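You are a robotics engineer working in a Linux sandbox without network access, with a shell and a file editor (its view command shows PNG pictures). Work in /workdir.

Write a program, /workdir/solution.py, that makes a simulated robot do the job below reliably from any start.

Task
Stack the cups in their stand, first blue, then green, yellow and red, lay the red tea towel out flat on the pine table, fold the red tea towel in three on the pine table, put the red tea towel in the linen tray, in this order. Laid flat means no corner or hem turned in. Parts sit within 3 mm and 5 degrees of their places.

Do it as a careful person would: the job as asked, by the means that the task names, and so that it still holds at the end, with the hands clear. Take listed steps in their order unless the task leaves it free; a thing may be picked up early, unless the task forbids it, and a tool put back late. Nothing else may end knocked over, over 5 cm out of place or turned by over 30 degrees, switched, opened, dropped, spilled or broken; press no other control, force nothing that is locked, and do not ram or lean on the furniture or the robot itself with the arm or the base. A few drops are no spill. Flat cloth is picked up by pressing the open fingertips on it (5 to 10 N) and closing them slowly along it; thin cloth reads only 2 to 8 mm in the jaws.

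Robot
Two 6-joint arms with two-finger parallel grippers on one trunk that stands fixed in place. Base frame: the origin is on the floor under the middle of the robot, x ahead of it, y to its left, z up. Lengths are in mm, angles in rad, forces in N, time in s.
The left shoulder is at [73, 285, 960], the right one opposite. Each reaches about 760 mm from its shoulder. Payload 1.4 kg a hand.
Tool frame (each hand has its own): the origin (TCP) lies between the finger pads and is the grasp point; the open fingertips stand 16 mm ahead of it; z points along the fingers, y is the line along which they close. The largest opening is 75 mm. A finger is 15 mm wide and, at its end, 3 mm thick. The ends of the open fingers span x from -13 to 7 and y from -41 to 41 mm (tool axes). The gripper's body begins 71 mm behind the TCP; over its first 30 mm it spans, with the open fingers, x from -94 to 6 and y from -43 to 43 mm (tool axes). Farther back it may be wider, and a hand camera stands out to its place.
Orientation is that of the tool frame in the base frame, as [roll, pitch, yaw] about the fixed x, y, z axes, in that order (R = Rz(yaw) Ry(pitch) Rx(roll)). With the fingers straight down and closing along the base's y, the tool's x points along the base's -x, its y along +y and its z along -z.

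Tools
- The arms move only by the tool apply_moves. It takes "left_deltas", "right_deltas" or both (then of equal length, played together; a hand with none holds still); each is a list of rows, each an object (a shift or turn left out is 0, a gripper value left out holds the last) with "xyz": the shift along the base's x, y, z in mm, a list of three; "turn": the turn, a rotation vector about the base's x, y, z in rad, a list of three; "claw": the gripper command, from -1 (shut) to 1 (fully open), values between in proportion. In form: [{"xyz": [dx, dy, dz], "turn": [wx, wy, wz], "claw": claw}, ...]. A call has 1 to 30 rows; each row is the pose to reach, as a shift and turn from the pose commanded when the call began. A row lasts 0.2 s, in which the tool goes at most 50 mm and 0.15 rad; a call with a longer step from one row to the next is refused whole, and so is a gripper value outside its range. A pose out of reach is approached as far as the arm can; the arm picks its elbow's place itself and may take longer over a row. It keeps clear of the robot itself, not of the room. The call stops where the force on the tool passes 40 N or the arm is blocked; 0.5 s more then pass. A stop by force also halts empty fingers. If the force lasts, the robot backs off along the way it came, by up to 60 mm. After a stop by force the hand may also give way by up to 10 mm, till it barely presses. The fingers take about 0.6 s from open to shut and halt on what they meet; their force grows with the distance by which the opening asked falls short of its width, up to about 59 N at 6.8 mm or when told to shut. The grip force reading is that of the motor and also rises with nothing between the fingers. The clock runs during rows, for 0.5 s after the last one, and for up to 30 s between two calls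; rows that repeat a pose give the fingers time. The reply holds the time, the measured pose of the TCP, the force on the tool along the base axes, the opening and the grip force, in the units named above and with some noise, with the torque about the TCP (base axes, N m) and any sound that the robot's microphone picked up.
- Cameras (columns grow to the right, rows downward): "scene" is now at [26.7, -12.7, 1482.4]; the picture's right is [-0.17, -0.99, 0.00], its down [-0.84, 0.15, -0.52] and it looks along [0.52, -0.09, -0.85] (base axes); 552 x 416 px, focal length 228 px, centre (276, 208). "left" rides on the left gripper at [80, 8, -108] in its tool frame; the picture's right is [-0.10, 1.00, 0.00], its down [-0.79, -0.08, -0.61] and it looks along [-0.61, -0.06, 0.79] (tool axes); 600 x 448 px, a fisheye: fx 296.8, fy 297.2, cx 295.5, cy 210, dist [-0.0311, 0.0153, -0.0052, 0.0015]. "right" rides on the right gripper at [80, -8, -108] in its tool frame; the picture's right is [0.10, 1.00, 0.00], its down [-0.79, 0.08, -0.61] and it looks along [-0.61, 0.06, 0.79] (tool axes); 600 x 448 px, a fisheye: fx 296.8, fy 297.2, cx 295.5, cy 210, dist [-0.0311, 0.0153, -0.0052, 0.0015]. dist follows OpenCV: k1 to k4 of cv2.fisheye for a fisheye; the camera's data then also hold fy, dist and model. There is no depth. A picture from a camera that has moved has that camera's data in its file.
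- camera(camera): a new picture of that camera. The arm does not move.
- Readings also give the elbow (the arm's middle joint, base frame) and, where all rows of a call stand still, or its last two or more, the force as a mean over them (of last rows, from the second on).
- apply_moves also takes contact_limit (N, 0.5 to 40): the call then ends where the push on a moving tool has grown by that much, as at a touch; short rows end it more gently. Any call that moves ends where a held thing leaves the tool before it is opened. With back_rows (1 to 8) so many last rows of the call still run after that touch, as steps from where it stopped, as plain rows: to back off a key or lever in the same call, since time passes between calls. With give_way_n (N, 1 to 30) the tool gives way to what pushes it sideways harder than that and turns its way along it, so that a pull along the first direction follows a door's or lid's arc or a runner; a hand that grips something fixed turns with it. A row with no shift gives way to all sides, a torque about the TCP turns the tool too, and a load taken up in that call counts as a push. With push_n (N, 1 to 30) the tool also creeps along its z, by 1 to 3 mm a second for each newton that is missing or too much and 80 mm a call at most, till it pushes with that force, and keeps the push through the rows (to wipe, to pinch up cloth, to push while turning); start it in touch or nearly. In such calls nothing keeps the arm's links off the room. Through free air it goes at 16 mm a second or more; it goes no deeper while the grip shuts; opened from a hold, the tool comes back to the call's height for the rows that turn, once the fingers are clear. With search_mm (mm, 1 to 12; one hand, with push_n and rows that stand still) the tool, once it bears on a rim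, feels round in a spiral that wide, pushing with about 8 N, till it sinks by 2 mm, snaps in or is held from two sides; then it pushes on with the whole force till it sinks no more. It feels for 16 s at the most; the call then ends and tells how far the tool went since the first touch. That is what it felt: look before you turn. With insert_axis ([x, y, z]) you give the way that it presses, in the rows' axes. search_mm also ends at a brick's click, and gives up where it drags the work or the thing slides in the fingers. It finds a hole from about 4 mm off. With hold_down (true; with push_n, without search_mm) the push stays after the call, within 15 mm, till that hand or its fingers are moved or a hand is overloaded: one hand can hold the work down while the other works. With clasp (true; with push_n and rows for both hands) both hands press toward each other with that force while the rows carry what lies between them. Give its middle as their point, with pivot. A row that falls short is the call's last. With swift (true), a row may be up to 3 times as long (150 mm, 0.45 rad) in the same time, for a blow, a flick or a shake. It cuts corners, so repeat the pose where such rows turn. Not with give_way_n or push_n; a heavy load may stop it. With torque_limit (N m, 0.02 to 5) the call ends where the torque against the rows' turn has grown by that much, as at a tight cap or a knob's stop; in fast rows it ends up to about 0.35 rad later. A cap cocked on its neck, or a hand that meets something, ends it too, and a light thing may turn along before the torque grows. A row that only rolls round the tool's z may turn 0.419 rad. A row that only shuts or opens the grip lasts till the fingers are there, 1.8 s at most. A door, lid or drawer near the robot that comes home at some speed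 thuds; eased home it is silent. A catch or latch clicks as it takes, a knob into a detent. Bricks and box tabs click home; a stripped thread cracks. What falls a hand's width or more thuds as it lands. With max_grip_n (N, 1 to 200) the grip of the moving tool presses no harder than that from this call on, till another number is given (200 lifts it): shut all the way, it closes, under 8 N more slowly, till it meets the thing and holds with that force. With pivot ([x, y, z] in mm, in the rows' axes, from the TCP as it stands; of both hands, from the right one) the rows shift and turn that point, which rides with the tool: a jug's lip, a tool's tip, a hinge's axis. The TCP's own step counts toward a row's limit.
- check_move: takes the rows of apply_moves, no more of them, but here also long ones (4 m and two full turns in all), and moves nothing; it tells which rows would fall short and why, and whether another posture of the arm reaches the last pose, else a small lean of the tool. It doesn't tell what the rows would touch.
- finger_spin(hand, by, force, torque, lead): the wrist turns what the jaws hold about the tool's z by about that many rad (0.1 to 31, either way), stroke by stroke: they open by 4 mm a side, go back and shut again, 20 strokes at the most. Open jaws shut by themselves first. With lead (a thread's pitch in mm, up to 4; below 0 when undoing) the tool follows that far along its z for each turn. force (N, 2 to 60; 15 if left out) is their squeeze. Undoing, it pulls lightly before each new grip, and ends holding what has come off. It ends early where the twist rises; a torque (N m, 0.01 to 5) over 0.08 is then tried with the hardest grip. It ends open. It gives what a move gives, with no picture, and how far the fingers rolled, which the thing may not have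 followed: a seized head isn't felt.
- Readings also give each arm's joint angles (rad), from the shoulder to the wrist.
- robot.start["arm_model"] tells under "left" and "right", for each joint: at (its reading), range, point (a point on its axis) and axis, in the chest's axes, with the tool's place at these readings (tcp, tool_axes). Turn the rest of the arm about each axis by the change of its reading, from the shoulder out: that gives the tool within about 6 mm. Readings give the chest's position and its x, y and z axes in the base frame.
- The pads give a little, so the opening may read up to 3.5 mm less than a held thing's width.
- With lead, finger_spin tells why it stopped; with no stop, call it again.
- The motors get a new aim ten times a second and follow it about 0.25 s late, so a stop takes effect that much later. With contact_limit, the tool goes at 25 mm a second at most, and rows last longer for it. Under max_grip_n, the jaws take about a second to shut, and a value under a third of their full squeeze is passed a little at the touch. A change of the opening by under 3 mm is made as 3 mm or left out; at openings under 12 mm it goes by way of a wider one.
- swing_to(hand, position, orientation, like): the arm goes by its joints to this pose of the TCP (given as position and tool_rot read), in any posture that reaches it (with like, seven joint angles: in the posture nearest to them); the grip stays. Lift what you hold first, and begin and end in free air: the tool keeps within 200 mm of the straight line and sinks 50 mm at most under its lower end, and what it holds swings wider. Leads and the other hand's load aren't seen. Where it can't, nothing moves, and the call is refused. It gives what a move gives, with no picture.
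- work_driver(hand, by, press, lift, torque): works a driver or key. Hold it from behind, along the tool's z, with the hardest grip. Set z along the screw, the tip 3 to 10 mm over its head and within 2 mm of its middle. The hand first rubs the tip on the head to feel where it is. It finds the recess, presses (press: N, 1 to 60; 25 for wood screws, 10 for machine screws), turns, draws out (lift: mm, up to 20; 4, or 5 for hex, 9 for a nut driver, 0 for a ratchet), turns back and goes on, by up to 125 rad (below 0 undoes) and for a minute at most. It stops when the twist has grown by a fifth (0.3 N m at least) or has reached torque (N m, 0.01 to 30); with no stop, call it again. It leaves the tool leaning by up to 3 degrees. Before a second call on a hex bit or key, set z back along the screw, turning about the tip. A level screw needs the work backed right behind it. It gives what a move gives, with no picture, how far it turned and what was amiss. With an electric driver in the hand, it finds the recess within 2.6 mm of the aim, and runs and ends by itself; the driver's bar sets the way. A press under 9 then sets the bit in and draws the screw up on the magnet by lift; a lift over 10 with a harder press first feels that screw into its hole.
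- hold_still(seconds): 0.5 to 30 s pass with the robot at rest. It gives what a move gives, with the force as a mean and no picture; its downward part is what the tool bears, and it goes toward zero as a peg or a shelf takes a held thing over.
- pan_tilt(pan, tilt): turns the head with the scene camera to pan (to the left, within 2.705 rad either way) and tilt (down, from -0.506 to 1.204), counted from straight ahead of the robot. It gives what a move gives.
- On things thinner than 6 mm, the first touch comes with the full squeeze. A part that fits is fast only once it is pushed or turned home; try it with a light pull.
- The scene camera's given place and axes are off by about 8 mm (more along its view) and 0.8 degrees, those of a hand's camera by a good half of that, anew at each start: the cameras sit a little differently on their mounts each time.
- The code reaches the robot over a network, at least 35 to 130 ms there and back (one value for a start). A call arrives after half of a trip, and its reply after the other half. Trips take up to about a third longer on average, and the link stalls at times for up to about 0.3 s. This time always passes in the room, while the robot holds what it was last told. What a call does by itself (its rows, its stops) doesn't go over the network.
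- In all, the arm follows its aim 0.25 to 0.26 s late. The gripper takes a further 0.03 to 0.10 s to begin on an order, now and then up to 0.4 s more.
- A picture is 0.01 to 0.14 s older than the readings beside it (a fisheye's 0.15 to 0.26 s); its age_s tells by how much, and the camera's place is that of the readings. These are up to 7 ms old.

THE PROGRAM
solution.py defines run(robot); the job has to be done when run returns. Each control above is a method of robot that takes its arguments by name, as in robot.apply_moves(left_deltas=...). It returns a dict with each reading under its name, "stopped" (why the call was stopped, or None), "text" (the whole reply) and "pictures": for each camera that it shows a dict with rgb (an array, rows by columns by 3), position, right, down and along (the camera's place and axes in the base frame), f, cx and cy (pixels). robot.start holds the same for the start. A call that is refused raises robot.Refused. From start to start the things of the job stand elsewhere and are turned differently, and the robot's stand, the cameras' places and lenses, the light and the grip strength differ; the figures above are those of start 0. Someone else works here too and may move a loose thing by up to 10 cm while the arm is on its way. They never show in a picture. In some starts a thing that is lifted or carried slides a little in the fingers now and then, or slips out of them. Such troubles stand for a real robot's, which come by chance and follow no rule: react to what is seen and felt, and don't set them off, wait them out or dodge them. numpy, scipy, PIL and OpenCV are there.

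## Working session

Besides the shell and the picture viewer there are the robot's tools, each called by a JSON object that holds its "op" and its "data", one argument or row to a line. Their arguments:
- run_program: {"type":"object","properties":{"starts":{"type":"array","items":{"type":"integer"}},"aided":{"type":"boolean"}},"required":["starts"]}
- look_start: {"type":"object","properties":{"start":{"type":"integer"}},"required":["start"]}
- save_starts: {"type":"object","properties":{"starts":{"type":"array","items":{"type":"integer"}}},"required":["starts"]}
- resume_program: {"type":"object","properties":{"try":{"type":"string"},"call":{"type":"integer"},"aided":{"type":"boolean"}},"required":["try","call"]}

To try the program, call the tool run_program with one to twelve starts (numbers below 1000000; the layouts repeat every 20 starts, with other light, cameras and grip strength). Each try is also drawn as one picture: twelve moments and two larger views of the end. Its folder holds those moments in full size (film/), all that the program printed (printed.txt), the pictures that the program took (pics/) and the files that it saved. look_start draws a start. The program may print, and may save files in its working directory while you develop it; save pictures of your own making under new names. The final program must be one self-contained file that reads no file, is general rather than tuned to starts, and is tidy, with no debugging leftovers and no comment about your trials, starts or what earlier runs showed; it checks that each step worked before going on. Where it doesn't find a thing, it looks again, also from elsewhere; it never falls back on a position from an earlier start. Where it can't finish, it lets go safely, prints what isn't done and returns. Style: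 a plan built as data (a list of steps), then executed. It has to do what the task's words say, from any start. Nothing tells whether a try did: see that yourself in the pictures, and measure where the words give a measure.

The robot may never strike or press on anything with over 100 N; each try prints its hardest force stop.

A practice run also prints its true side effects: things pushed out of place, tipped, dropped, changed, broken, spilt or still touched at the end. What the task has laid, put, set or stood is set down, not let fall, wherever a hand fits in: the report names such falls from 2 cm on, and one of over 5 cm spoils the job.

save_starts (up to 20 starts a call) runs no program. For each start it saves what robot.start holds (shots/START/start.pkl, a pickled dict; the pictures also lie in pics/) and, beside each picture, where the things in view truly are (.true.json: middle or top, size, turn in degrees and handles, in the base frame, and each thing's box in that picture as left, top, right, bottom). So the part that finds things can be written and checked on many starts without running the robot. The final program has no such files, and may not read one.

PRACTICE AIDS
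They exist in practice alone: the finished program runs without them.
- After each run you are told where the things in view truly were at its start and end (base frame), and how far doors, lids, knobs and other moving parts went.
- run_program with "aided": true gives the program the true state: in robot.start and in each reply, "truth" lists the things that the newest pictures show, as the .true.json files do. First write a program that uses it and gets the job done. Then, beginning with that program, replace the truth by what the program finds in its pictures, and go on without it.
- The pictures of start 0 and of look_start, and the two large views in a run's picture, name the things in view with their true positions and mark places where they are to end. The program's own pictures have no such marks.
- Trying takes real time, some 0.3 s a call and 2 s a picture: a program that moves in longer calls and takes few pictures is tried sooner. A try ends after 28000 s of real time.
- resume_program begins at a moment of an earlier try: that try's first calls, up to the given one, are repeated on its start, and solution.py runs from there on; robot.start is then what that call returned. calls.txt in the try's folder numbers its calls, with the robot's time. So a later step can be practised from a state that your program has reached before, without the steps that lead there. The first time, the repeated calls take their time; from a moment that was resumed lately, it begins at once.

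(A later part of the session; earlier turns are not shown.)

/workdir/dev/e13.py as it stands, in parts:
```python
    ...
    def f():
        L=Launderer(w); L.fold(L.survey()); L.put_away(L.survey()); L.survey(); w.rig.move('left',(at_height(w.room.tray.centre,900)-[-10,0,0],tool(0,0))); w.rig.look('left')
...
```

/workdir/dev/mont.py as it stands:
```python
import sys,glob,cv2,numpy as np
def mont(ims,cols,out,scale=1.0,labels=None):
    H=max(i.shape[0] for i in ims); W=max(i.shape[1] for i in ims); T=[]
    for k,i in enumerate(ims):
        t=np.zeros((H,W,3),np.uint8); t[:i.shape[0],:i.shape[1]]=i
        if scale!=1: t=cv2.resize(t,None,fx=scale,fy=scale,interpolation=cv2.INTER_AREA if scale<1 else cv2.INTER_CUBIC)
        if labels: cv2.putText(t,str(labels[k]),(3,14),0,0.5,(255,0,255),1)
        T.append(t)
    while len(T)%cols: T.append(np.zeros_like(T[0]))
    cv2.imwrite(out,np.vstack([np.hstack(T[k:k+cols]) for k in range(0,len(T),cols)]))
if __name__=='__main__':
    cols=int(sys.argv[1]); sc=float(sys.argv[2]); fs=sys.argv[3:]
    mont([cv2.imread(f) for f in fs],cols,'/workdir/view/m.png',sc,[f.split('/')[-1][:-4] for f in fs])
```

```bash
cd /workdir; ls runs | tr '\n' ' '; ls runs/012_start6 | head -30; cat runs/012_start6/printed.txt | head -20; cat dev/load.py; cat dev/fake2.py
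```

```text
002_start2 003_start2 004_start9 005_start12 005_start4 005_start7 006_start3 006_start5 009_start2 009_start3 009_start5 010_start2 010_start4 010_start7 011_start5 011_start9 012_start0 012_start1 012_start10 012_start3 012_start4 012_start6 012_start7 012_start8 013_start12 014_start12 015_start12 015_start13 015_start15 016_start13 017_start13 018_start12 018_start14 018_start15 018_start3 018_start9 019_start1 019_start12 019_start15 019_start3 019_start8 019_start9 020_start1 020_start12 020_start15 020_start3 020_start8 020_start9 021_start15 022_start1 022_start12 022_start28 022_start29 022_start3 022_start35 022_start52 022_start54 022_start56 022_start63 022_start65 022_start75 023_start29 024_start29 025_start29 026_start29 027_start29 028_start29 029_start29 030_start29 cal2.pkl
calls.txt
film
film.png
log.pkl
pics
printed.txt
solution.py
t028_see.jpg
t036_see.jpg
t049_see.jpg
t067_see.jpg
t069_see.jpg
t075_both.jpg
t077_both.jpg
t079_both.jpg
t090_see.jpg
t093_see.jpg
t100_see.jpg
t102_see.jpg
t104_see.jpg
t122_see.jpg
t130_see.jpg
t132_see.jpg
t134_see.jpg
t152_see.jpg
t165_see.jpg
t173_see.jpg
t175_see.jpg
t177_see.jpg
26 blue [ 511.3 -450.2  743.3] y-26 t3.8 m0.97
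26 green [ 477.7 -187.5  740.4] y-96 t2.1 m1.00
26 yellow [ 355.1 -253.1  740.4] y12 t1.7 m1.00
26 red [ 319.6 -457.1  747.4] y-48 t1.0 m1.00
26 stand [ 654.5 -269.8  738.2] y66 t0.0 m0.94 80.0 28208
26 stack blue 1 ['green']
28 see green [ 477.7 -187.5  740.4] y-96 t2.1 m1.00 [ 476.9 -190.   745.1] y-96 t2.6 m0.83
31 grip 52.7
33 down True 52.7 [ 2.3  0.2 24.8]
36 see green [ 527.5 -107.4  740. ] y-158 t0.0 m0.00 [ 536.  -104.1  739.5] y-158 t4.6 m0.31
47 found red [ 318.7 -456.5  747.3] y-48 t1.3 m0.99
47 found yellow [ 354.  -253.7  738.6] y12 t2.5 m1.00
47 found blue [ 511.5 -451.8  742. ] y-34 t4.3 m0.78
47 found green [ 530.5 -108.2  739.8] y32 t1.5 m1.00
47 stack blue 1 []
49 see blue [ 511.5 -451.8  742. ] y-34 t4.3 m0.78 [ 503.8 -450.2  750.3] y-35 t13.8 m0.94
52 grip 73.6
52 down False 73.6 [-35.3  -1.5   9.1]
65 found red [ 319.5 -456.2  747.2] y-48 t1.3 m0.99
65 found yellow [ 355.3 -251.6  738.8] y14 t1.2 m0.99
import glob,sys
sys.path.insert(0,'/workdir/dev')
for _f in sorted(glob.glob('/workdir/src/*.py')): exec(compile(open(_f).read(),_f,'exec'))
import pickle,json,time
from mont import mont
np.set_printoptions(precision=2,suppress=True,linewidth=200)
def read_pose(r,h): return np.array(r[h+'_position'],float),Rotation.from_euler('xyz',r[h+'_tool_rot']).as_matrix()
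def dots(im,px,col=(255,255,0),s=1,o=(0,0),r=1):
    for u in (np.asarray(px).reshape(-1,2)-o+.5)*s-.5:
        if np.all(np.abs(u)<5000): cv2.circle(im,tuple(np.round(u*8).astype(int)),int(r*8),col,-1,cv2.LINE_AA,3)
def crop(v,c,w,s):
    x,y=np.clip(np.round(c),0,[599,447]).astype(int); im=cv2.copyMakeBorder(v.rgb[...,::-1],w,w+60,w,w+60,0)[y:y+2*w,x:x+2*w]
    return cv2.resize(im,None,fx=s,fy=s,interpolation=cv2.INTER_CUBIC),(x-w,y-w)
def load_views(run):
    """all pictures of a logged run as uncalibrated Views (with .truth, .idx)"""
    log=pickle.load(open('/workdir/runs/%s/log.pkl'%run,'rb')); last=log[0][2]; V=[]
    for i,(n,kw,r) in enumerate(log):
        if i==0: cal=Calibration(); arms={h:Arm(h,r,cal) for h in HANDS}
        if 'left_position' in r:
            for h in HANDS:
                a=arms[h]
                for row in kw.get(h+'_deltas',[]): a.drag(inverse(h,a.aim[0]+row['xyz'],rot(row['turn'])@a.aim[1])[0],JOINT_FRICTION[0])
                if kw.get(h+'_deltas'): a.aim=(a.aim[0]+row['xyz'],rot(row['turn'])@a.aim[1])
                a.read(r)
                if n=='swing_to' and kw['hand']==h: a.aim=a.reading
            last=r
        for name,p in r.get('pictures',{}).items():
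            v=View(name,p,arms.get(name))
            v.truth=r.get('truth'); v.idx=i; v.last=last; V.append(v)
    return log,V
def truth_of(V,name):
    for v in V:
        t=[t for t in v.truth or [] if name in t['name']]
        if t: return t
def cal_views(run):
    log,V=load_views(run); cal=Calibration(); c,t=pickle.load(open('/workdir/runs/%s/cal2.pkl'%run,'rb')); cal.__dict__.update(c)
    for v in V: cal.finish(v)
    return log,{v.idx:v for v in V},cal,Slab(**t)
# fake2.py dx dy [standX standY (from the table's centre)] : towel chain on perfect arms with made-up outlines
import sys; sys.path.insert(0,'/workdir/dev')
from fake import *
import cv2,time
dx,dy=float(sys.argv[1]),float(sys.argv[2])
def poly(pts,area):
    o=S.Outline.__new__(S.Outline); o.grid=area.grid(2.0); m=np.zeros(o.grid.shape[:2],np.uint8)
    idx=(area.local(np.c_[pts,np.zeros(len(pts))])+area.half)/2; cv2.fillPoly(m,[np.round(idx[:,::-1]).astype(np.int32)],1)
    o.mask=m>0; o.size=m.sum()*4/135000; o.points=o.grid[o.mask]; o.border=o.trace_border(); return o
R=lambda a,b,c,d:[(a,c),(b,c),(b,d),(a,d)]
def seq(L):
    n=L.near; f=max(190,470-n); c=min(205,425-n)
    return [R(150,290,-60,100),[(80,-100),(200,-30),(300,150),(200,120)],[(80,70),(200,90),(300,-30),(200,-40)],[(c,-125),(c+178,116),(c+107,312),(c-165,325)],R(20,590-n,-150,150),R(12,462,-150,150),R(f-150,f,-150,150),R(100,400,200,350)]
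cur=[None,0]
def outline(L,view,area):
    cur[0]=np.array(seq(L)[cur[1]],float)+[L.near,L.middle]; cur[1]+=1
    return poly(cur[0],area)
S.Launderer.outline=outline; S.Launderer.sharpen=lambda *a:True; S.Worker.check_stock=lambda *a:None
old=S.Launderer.__init__
def init(L,w):
    old(L,w); r=w.room; d=np.array([dx,dy]); r.table.centre+=d; r.tray.centre+=d; r.board.centre+=d; r.stand.position[:2]+=d
    if len(sys.argv)>3: r.stand.position[:2]=r.table.centre+[float(sys.argv[3]),float(sys.argv[4])]
    r.cups={c:S.Body(r.stand.position+[0,0,6+39*k],S.rot_z(np.pi+0.3)) for k,c in enumerate(S.CUP_CHROMA)}
S.Launderer.__init__=init
t=time.time(); S.run(Fake('013_start12',27,lambda s:[[0,0,0]]*4)); print('cpu',time.time()-t)
print(''.join(l[:130].rstrip()+'\n' for l in open('trace.txt') if any(k in l for k in ('away ','SLIP','FAIL','PINCH'))),open('trace.txt').read().splitlines()[-1][:20])
```

View /workdir/start0/pics/000_scene.png

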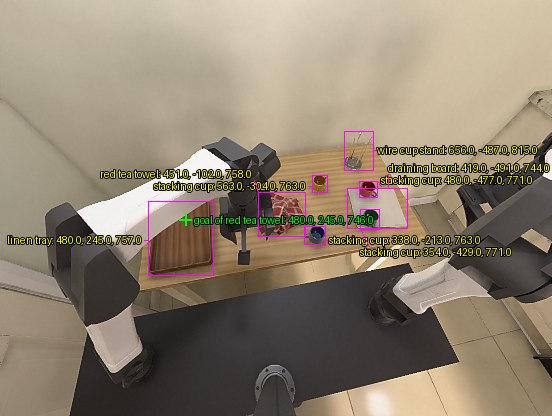

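```bash
cd /workdir; df -h . | tail -1; for r in 012_start0 012_start1 012_start4 012_start10 012_start7; do echo == $r; grep -hE " (both|above|seated|pinch|held) " runs/$r/printed.txt runs/$r/trace.txt 2>/dev/null | awk '{ if ($2=="both") {n=split($0,a,"m[01]\\.[0-9][0-9] "); print $1,"both",a[3],"->",a[4]} else print}' | cut -c1-120 | grep -vE "held" | head -26; done
```

```text
/dev/vda        252G  4.9G   77G   6% /
== 012_start0
84 pinch 4.8 [45.1  0.8 28.6]
87 both [ 659.6 -489.8  740.3] y39 t0.0  -> [ 662.5 -491.8  740. ] y129 t0.0 m0.56
89 both [ 662.5 -491.8  740. ] y39 t0.0  -> [ 664.8 -493.   740. ] y129 t0.0 m0.57
91 both [ 664.8 -493.   740. ] y39 t0.0  -> [ 664.8 -494.8  740. ] y129 t0.0 m0.51
95 above [ 0.1  0.5 -1.8]
96 seated [-1.9 -0.4  4.9] [-3.7  1.8  1.3]
97 seated [-1.9 -0.7  4.7] [-4.6  1.3  2.5]
98 seated [-1.9 -0.7  4.7] [-4.7  1.2  2.5]
120 pinch 4.8 [45.  -1.5 28.9]
123 both [ 664.8 -494.8  740. ] y39 t0.0  -> [ 667.6 -494.   740. ] y129 t0.0 m0.45
125 both [ 667.7 -494.1  740. ] y39 t0.0  -> [ 668.8 -491.6  740. ] y129 t0.0 m0.42
127 both [ 669.6 -492.6  740. ] y39 t0.0  -> [ 669.6 -492.   740. ] y129 t0.0 m0.40
131 above [ 1.6  1.7 -3.8]
132 seated [-2.4 -1.1  2.6] [-1.  -0.6  1.3]
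133 seated [-2.3 -1.5  2.3] [-8.  -0.1  1.3]
134 seated [-2.2 -1.5  2.4] [-3.9  0.6  1.6]
147 pinch 4.8 [49.  -2.1 25.2]
150 both [ 669.9 -492.4  740. ] y39 t0.0  -> [ 670.5 -494.9  740. ] y129 t0.0 m0.42
152 both [ 669.9 -494.1  740. ] y39 t0.0  -> [ 672.7 -494.9  740. ] y129 t0.0 m0.47
154 both [ 671.3 -493.1  740. ] y39 t0.0  -> [ 672.4 -494.1  740. ] y129 t0.0 m0.45
156 above [-0.5  0.7  0. ]
157 seated [-1.9 -0.2  3.5] [-0.9  0.6  1.7]
158 seated [-2.5 -0.2  3. ] [-3.1  0.3  1.8]
159 seated [-2.5 -0.2  3.1] [-1.2  0.   1.1]
171 pinch 4.8 [45.6 -1.1 28. ]
174 both [ 671.4 -492.9  740. ] y39 t0.0  -> [ 671.7 -500.4  740. ] y129 t0.0 m0.21
== 012_start1
42 pinch 5.1 [44.3 -1.1 29.6]
45 both [ 588.2 -293.1  738.6] y4 t0.0  -> [ 591.2 -292.6  740. ] y-178 t0.0 m0.49
49 above [0.6 0.5 0.2]
50 seated [-2.7 -0.   1.5] [-3.3 -0.4  2.3]
51 seated [-3.   0.5  1.3] [-1.5  0.   1.9]
52 seated [-2.9  0.2  1.3] [-0.7  1.   2.5]
73 pinch 4.8 [45.6  0.1 28.1]
76 both [ 591.2 -292.6  740. ] y2 t0.0  -> [ 591.2 -292.2  740. ] y-178 t0.0 m0.41
77 above [0.4 0.  0.6]
78 seated [-2.7  1.2  1.5] [-2.2  0.6  2.1]
79 seated [-2.5  0.9  1.7] [-1.6 -0.4  1.6]
80 seated [-2.5  1.   1.6] [-1.5  0.3  1.8]
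102 pinch 5.1 [44.2 -0.3 28.9]
105 both [ 593.3 -292.1  740. ] y2 t0.0  -> [ 595.  -291.6  740. ] y-178 t0.0 m0.43
106 above [-0.3  0.1  0.7]
107 seated [-2.1 -0.2  2.6] [-1.2 -0.8  1.4]
108 seated [-2.1  0.2  2.8] [-2.6 -0.5  0.1]
109 seated [-2.2  0.2  2.8] [-2.6  0.3  0.8]
130 pinch 5.1 [44.7  0.8 28.4]
133 both [ 594.7 -291.6  740. ] y2 t0.0  -> [ 593.8 -291.2  740. ] y-178 t0.0 m0.32
136 above [-0.5 -0.6  1. ]
137 seated [-2.8  0.2  2.3] [-2.7 -0.5  1.1]
138 seated [-2.7 -0.   2.4] [1.1 0.4 1.4]
139 seated [-2.7 -0.1  2.3] [ 0.2 -0.2  1.2]
== 012_start4
62 pinch 4.8 [45.1  0.6 28.3]
65 both [ 655.9 -342.   739.1] y86 t0.0  -> [ 660.1 -340.   740. ] y174 t0.0 m0.50
67 both [ 660.1 -340.   740. ] y84 t0.0  -> [ 657.7 -339.2  740. ] y175 t0.0 m0.51
69 both [ 657.7 -339.2  740. ] y85 t0.0  -> [ 657.6 -340.6  740. ] y174 t0.0 m0.48
72 above [-0.4  0.9 -0.5]
73 seated [-3.  -0.5  3. ] [-0.8 -0.1  1.2]
74 seated [-2.9  0.2  2.7] [-2.6  0.3  1.2]
75 seated [-2.9 -0.4  2.8] [-1.  -0.8  2.4]
112 pinch 0.0 [45.7 -1.3 28.6]
141 pinch 5.1 [44.4  0.3 29.4]
144 both [ 657.6 -340.6  740. ] y84 t0.0  -> [ 655.6 -341.9  740. ] y174 t0.0 m0.34
146 both [ 660.  -342.3  740. ] y84 t0.0  -> [ 657.9 -340.1  740. ] y174 t0.0 m0.37
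148 both [ 660.2 -340.3  740. ] y84 t0.0  -> [ 657.6 -340.   740. ] y174 t0.0 m0.35
152 above [-17.3  -1.1  47.9]
153 seated [-20.3  -1.4  60.2] [-6.1  1.  10.8]
155 seated [-21.1  -1.3  65.9] [ 0.4 -0.2  0.4]
156 seated [-21.3  -1.7  65.4] [-0.9 -0.4  0.3]
169 pinch 5.1 [45.8 -0.8 28. ]
172 both [ 660.2 -340.3  740. ] y84 t0.0  -> [ 669.  -340.3  740. ] y174 t0.0 m0.41
176 above [-1.  0.  1.]
177 seated [-2.4 -0.8  2.6] [ 1.6 -1.4  1.4]
178 seated [-2.3  0.1  2.4] [-0.3 -0.7  0.7]
179 seated [-2.1 -0.4  2.6] [0.  0.8 1.3]
213 pinch 5.1 [44.5  1.1 29.1]
216 both [ 661.7 -339.6  740. ] y84 t0.0  -> [ 668.2 -337.4  740. ] y174 t0.0 m0.34
218 both [ 661.9 -336.8  740. ] y84 t0.0  -> [ 663.9 -338.   740. ] y174 t0.0 m0.38
== 012_start10
44 pinch 5.0 [46.  -1.1 27.9]
47 both [ 611.1 -217.2  738.3] y32 t0.0  -> [ 610.9 -217.7  740. ] y-150 t0.0 m0.52
48 above [ 0.3  1.3 -0.7]
49 seated [-2.4  0.3  1.5] [-3.3 -0.2  1.5]
50 seated [-2.6  1.   1.5] [-0.5 -0.2  1.2]
51 seated [-2.6  1.   1.5] [0.2 0.9 0.9]
71 pinch 0.0 [46.2 -0.1 28.5]
90 pinch 5.0 [44.7  0.2 28.5]
93 both [ 610.9 -217.7  740. ] y30 t0.0  -> [ 610.6 -217.5  740. ] y-150 t0.0 m0.40
95 both [ 612.4 -216.5  740. ] y30 t0.0  -> [ 611.5 -217.   740. ] y-150 t0.0 m0.39
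97 both [ 612.4 -216.5  740. ] y30 t0.0  -> [ 611.2 -218.4  740. ] y-150 t0.0 m0.38
102 above [-0.6 -0.1  0. ]
103 seated [-2.4  1.3  2.8] [-1.1  0.3  2.3]
104 seated [-2.4  1.3  2.8] [-2.5  0.6  1.7]
105 seated [-2.5  1.3  2.9] [-1.3  0.2  2.4]
116 pinch 5.0 [44.9  0.5 28.9]
119 both [ 612.9 -217.4  740. ] y30 t0.0  -> [ 612.6 -217.3  740. ] y-150 t0.0 m0.33
121 both [ 612.8 -217.2  740. ] y30 t0.0  -> [ 612.1 -216.2  740. ] y-150 t0.0 m0.33
123 both [ 612.2 -216.1  740. ] y30 t0.0  -> [ 612.3 -218.1  740. ] y-150 t0.0 m0.32
127 above [ 0.  -0.2 -0.7]
128 seated [-2.4  1.2  3.4] [-1.4  0.2  2. ]
129 seated [-2.7  0.9  3.2] [-1.  -0.7  1.7]
130 seated [-2.7  0.9  3.2] [-1.7  0.1  1.7]
150 pinch 5.0 [43.9  0.4 30.1]
153 both [ 613.  -217.7  740. ] y30 t0.0  -> [ 621.1 -215.   740. ] y-150 t0.0 m0.33
155 both [ 615.1 -218.4  740. ] y30 t0.0  -> [ 616.  -217.4  740. ] y-150 t0.0 m0.28
== 012_start7
41 pinch 4.8 [43.7  1.2 28.3]
44 both [ 621.  -319.9  738. ] y21 t0.0  -> [ 619.  -319.4  740. ] y-161 t0.0 m0.39
46 both [ 619.  -319.4  740. ] y19 t0.0  -> [ 620.5 -319.3  740. ] y-160 t0.0 m0.45
47 above [ 0.2 -0.4 -0.7]
48 seated [-2.8  2.2  2.4] [-4.2  1.8  1.4]
49 seated [-2.7  1.3  2.3] [0.3 0.1 1.4]
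50 seated [-2.8  1.9  2.3] [-3.8  1.   1. ]
70 pinch 4.8 [45.3 -1.4 28.4]
73 both [ 620.5 -319.3  740. ] y20 t0.0  -> [ 619.3 -320.8  740. ] y-160 t0.0 m0.43
77 above [-0.7  1.   0.5]
78 seated [-2.   0.1  2.4] [-1.4 -0.5  1.4]
79 seated [-1.9  0.3  2.4] [-2.1  0.3  1.7]
80 seated [-2.   0.3  2.4] [-1.5 -0.4  2.2]
111 pinch 4.8 [44.3 -0.3 27.4]
114 both [ 622.8 -319.5  740. ] y20 t0.0  -> [ 619.2 -319.2  740. ] y-160 t0.0 m0.36
115 above [0.1 0.5 1. ]
116 seated [-2.8  1.   2.4] [-0.9 -1.4  2. ]
117 seated [-2.6  1.3  2.3] [-0.4 -0.6  1.9]
118 seated [-2.6  1.3  2.3] [0.7 0.  2. ]
139 pinch 4.8 [44.8  0.2 30.3]
142 both [ 622.3 -318.1  740. ] y20 t0.0  -> [ 620.  -318.9  740. ] y-160 t0.0 m0.35
144 both [ 622.3 -318.1  740. ] y20 t0.0  -> [ 622.  -317.9  740. ] y-160 t0.0 m0.33
148 above [ 0.3 -0.8 -0.7]
149 seated [-3.1  0.4  2.3] [0.  0.  1.1]
150 seated [-3.7  1.2  2.2] [ 0.5 -1.   1.8]
151 seated [-3.4  1.2  2. ] [-1.6 -0.4  0.1]
```

```bash
cd /workdir; for r in 012_start0 012_start1 012_start3 012_start4 012_start10 012_start7 012_start6 012_start8; do echo == $r; cat runs/$r/printed.txt | awk '$2=="both"{b=$0} $2=="seated"{s=1} $2=="see"&&s==1{n=split(b,a,"m[01]\\.[0-9][0-9] "); print a[4] " | " $0; s=0}' | cut -c1-170; done; cat dev/sumt.py
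```

```text
== 012_start0
[ 664.8 -494.8  740. ] y129 t0.0 m0.51 | 102 see blue [ 666.6 -495.8  746. ] y129 t0.0 m0.00 [ 663.1 -491.   746.9] y129 t1.5 m0.84
[ 669.6 -492.   740. ] y129 t0.0 m0.40 | 138 see green [ 672.3 -493.7  785. ] y129 t0.0 m0.00 [ 679.  -502.2  784.5] y129 t0.8 m0.87
[ 672.4 -494.1  740. ] y129 t0.0 m0.45 | 163 see yellow [ 673.2 -494.8  824. ] y129 t0.0 m0.00 [ 679.4 -502.7  823.9] y129 t1.2 m0.88
[ 665.3 -493.6  740. ] y129 t0.0 m0.26 | 188 see red [ 670.2 -496.5  863. ] y129 t0.0 m0.00 [ 671.7 -496.6  865.1] y129 t3.0 m0.77
== 012_start1
[ 591.2 -292.6  740. ] y-178 t0.0 m0.49 | 56 see blue [ 594.1 -292.7  746. ] y-178 t0.0 m0.00 [ 596.9 -294.4  745.7] y-178 t1.6 m0.73
[ 591.2 -292.2  740. ] y-178 t0.0 m0.41 | 84 see green [ 595.9 -292.5  785. ] y-178 t0.0 m0.00 [ 596.8 -295.   784.9] y-178 t1.0 m0.50
[ 595.  -291.6  740. ] y-178 t0.0 m0.43 | 113 see yellow [ 596.9 -291.7  824. ] y-178 t0.0 m0.00 [ 601.3 -289.1  825.3] y-178 t4.8 m0.77
[ 593.8 -291.2  740. ] y-178 t0.0 m0.32 | 143 see red [ 596.5 -291.6  863. ] y-178 t0.0 m0.00 [ 601.2 -292.1  864.3] y-178 t2.2 m0.85
== 012_start3
[ 591.2 -214.7  740. ] y-177 t0.0 m0.40 | 71 see blue [ 594.3 -214.2  746. ] y-177 t0.0 m0.00 [ 592.3 -214.9  745.6] y-177 t2.3 m0.67
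[ 585.6 -216.7  740. ] y-177 t0.0 m0.35 | 104 see green [ 597.3 -216.4  785. ] y-177 t0.0 m0.00 [ 604.1 -216.7  784.8] y-177 t4.2 m0.71
[ 594.7 -215.2  740. ] y-177 t0.0 m0.34 | 129 see yellow [ 597.7 -215.   824. ] y-177 t0.0 m0.00 [ 604.  -215.8  824.4] y-177 t4.6 m0.75
[ 591.1 -211.4  740. ] y-177 t0.0 m0.40 | 167 see red [ 597.9 -211.4  863. ] y-177 t0.0 m0.00 [ 602.7 -212.3  863.9] y-177 t4.8 m0.85
== 012_start4
[ 657.6 -340.6  740. ] y174 t0.0 m0.48 | 79 see blue [ 660.8 -341.   746. ] y174 t0.0 m0.00 [ 659.9 -341.5  747.2] y174 t1.4 m0.87
[ 657.6 -340.   740. ] y174 t0.0 m0.35 | 160 see green [ 679.  -340.9  785. ] y174 t0.0 m0.00 [ 677.  -343.1  785.6] y174 t0.8 m0.46
[ 669.  -340.3  740. ] y174 t0.0 m0.41 | 183 see yellow [ 664.1 -339.5  824. ] y174 t0.0 m0.00 [ 670.9 -341.6  823.9] y174 t1.7 m0.60
[ 664.1 -338.1  740. ] y174 t0.0 m0.33 | 230 see red [ 666.2 -338.7  863. ] y174 t0.0 m0.00 [ 669.3 -339.7  864.5] y174 t1.6 m0.93
== 012_start10
[ 610.9 -217.7  740. ] y-150 t0.0 m0.52 | 55 see blue [ 613.6 -217.3  746. ] y-150 t0.0 m0.00 [ 614.  -219.   747.1] y-150 t2.9 m0.87
[ 611.2 -218.4  740. ] y-150 t0.0 m0.38 | 109 see green [ 615.6 -217.3  785. ] y-150 t0.0 m0.00 [ 623.2 -212.4  784.8] y-150 t2.3 m0.88
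[ 612.3 -218.1  740. ] y-150 t0.0 m0.32 | 134 see yellow [ 615.8 -217.1  824. ] y-150 t0.0 m0.00 [ 622.4 -213.5  824.4] y-150 t2.3 m0.82
[ 616.  -217.4  740. ] y-150 t0.0 m0.28 | 164 see red [ 616.7 -216.8  863. ] y-150 t0.0 m0.00 [ 619.6 -214.3  864.3] y-150 t2.8 m0.93
== 012_start7
[ 620.5 -319.3  740. ] y-160 t0.0 m0.45 | 54 see blue [ 623.8 -320.2  746. ] y-160 t0.0 m0.00 [ 621.9 -320.8  746.9] y-160 t2.0 m0.82
[ 619.3 -320.8  740. ] y-160 t0.0 m0.43 | 84 see green [ 624.8 -319.1  785. ] y-160 t0.0 m0.00 [ 634.2 -316.7  784.6] y-160 t1.0 m0.87
[ 619.2 -319.2  740. ] y-160 t0.0 m0.36 | 122 see yellow [ 625.3 -318.4  824. ] y-160 t0.0 m0.00 [ 630.8 -314.8  824.8] y-160 t4.2 m0.69
[ 622.  -317.9  740. ] y-160 t0.0 m0.33 | 155 see red [ 625.8 -317.5  863. ] y-160 t0.0 m0.00 [ 628.8 -318.3  864. ] y-160 t1.6 m0.94
== 012_start6
[ 658.8 -272.8  740. ] y153 t0.0 m0.46 | 90 see blue [ 662.7 -272.7  746. ] y153 t0.0 m0.00 [ 663.5 -271.4  747.8] y153 t0.7 m0.71
[ 662. -271.  740.] y153 t0.0 m0.49 | 187 see green [ 662.5 -272.1  785. ] y153 t0.0 m0.00 [ 662.1 -272.7  785.9] y153 t0.5 m0.14
[ 665.6 -263.8  740. ] y153 t0.0 m0.21 | 222 see yellow [ 679.8 -264.1  824. ] y153 t0.0 m0.00 [ 679.1 -264.   822.4] y153 t0.2 m0.06
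== 012_start8
[ 553.3 -329.3  740. ] y178 t0.0 m0.53 | 109 see blue [ 556.8 -329.9  746. ] y178 t0.0 m0.00 [ 554.7 -331.1  745.3] y178 t1.3 m0.93
[ 554.1 -328.5  740. ] y178 t0.0 m0.40 | 145 see green [ 558.1 -328.6  785. ] y178 t0.0 m0.00 [ 567.1 -328.8  783. ] y178 t0.7 m0.89
[ 552.  -328.9  740. ] y178 t0.0 m0.39 | 165 see yellow [ 557.9 -328.9  824. ] y178 t0.0 m0.00 [ 557.9 -330.2  824.4] y178 t0.7 m0.12
[ 556.  -337.2  740. ] y178 t0.0 m0.21 | 188 see red [ 556.5 -337.7  863. ] y178 t0.0 m0.00 [ 556.5 -337.7  863. ] y178 t0.0 m0.00
import sys,glob,re
for d in sorted(glob.glob('/workdir/runs/%s_*'%sys.argv[1])):
    out=[]
    try: L=open(d+'/trace.txt').read().splitlines()
    except: continue
    for l in L:
        p=l.split()
        if len(p)<3: continue
        if p[2]=='SURVEY':
            m=re.search(r'TRUE (\S+)',l); out.append('[%s:%s]'%(p[0],m.group(1)[-3:] if m else p[3]))
        elif p[2]=='PINCH': out.append(p[3][0].upper()+('%.0f'%float(p[-1]) if float(p[-1])>0.8 else 'x'))
        elif p[2]=='DIAGONAL': out.append('D%.0f'%float(p[3]))
        elif p[2] in('SLIP','FAIL'): out.append('<%s %s>'%(p[0],' '.join(p[3:])[:40]))
        elif p[2]=='[stopped]' and 'force' in l: out.append('!F%s'%p[0])
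        elif p[2]=='DO': out.append('{%s}'%p[3])
    print(d.split('start')[-1],' '.join(out))
```

```bash
cd /workdir; python3 - <<'E'
import cv2,glob,numpy as np
fs=['runs/012_start1/'+f for f in sorted(__import__('os').listdir('runs/012_start1')) if f.endswith('.jpg')]
print(fs)
E
```

```text
['runs/012_start1/t028_see.jpg', 'runs/012_start1/t035_see.jpg', 'runs/012_start1/t037_see.jpg', 'runs/012_start1/t039_see.jpg', 'runs/012_start1/t045_both.jpg', 'runs/012_start1/t056_see.jpg', 'runs/012_start1/t059_see.jpg', 'runs/012_start1/t066_see.jpg', 'runs/012_start1/t068_see.jpg', 'runs/012_start1/t070_see.jpg', 'runs/012_start1/t076_both.jpg', 'runs/012_start1/t084_see.jpg', 'runs/012_start1/t087_see.jpg', 'runs/012_start1/t095_see.jpg', 'runs/012_start1/t097_see.jpg', 'runs/012_start1/t099_see.jpg', 'runs/012_start1/t105_both.jpg', 'runs/012_start1/t113_see.jpg', 'runs/012_start1/t116_see.jpg', 'runs/012_start1/t124_see.jpg', 'runs/012_start1/t126_see.jpg', 'runs/012_start1/t128_see.jpg', 'runs/012_start1/t133_both.jpg', 'runs/012_start1/t143_see.jpg']
```

```bash
cd /workdir; python3 - <<'E'
import cv2,numpy as np
fs=['runs/012_start7/t%s.jpg'%k for k in ('073_both','084_see','114_both','122_see','144_both','155_see')]
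ims=[cv2.resize(cv2.imread(f),None,fx=.75,fy=.75,interpolation=cv2.INTER_AREA) for f in fs]
cv2.imwrite('view/m.png',np.vstack([np.hstack(ims[i:i+2]) for i in (0,2,4)]))
E
```

```text
(no output)
```

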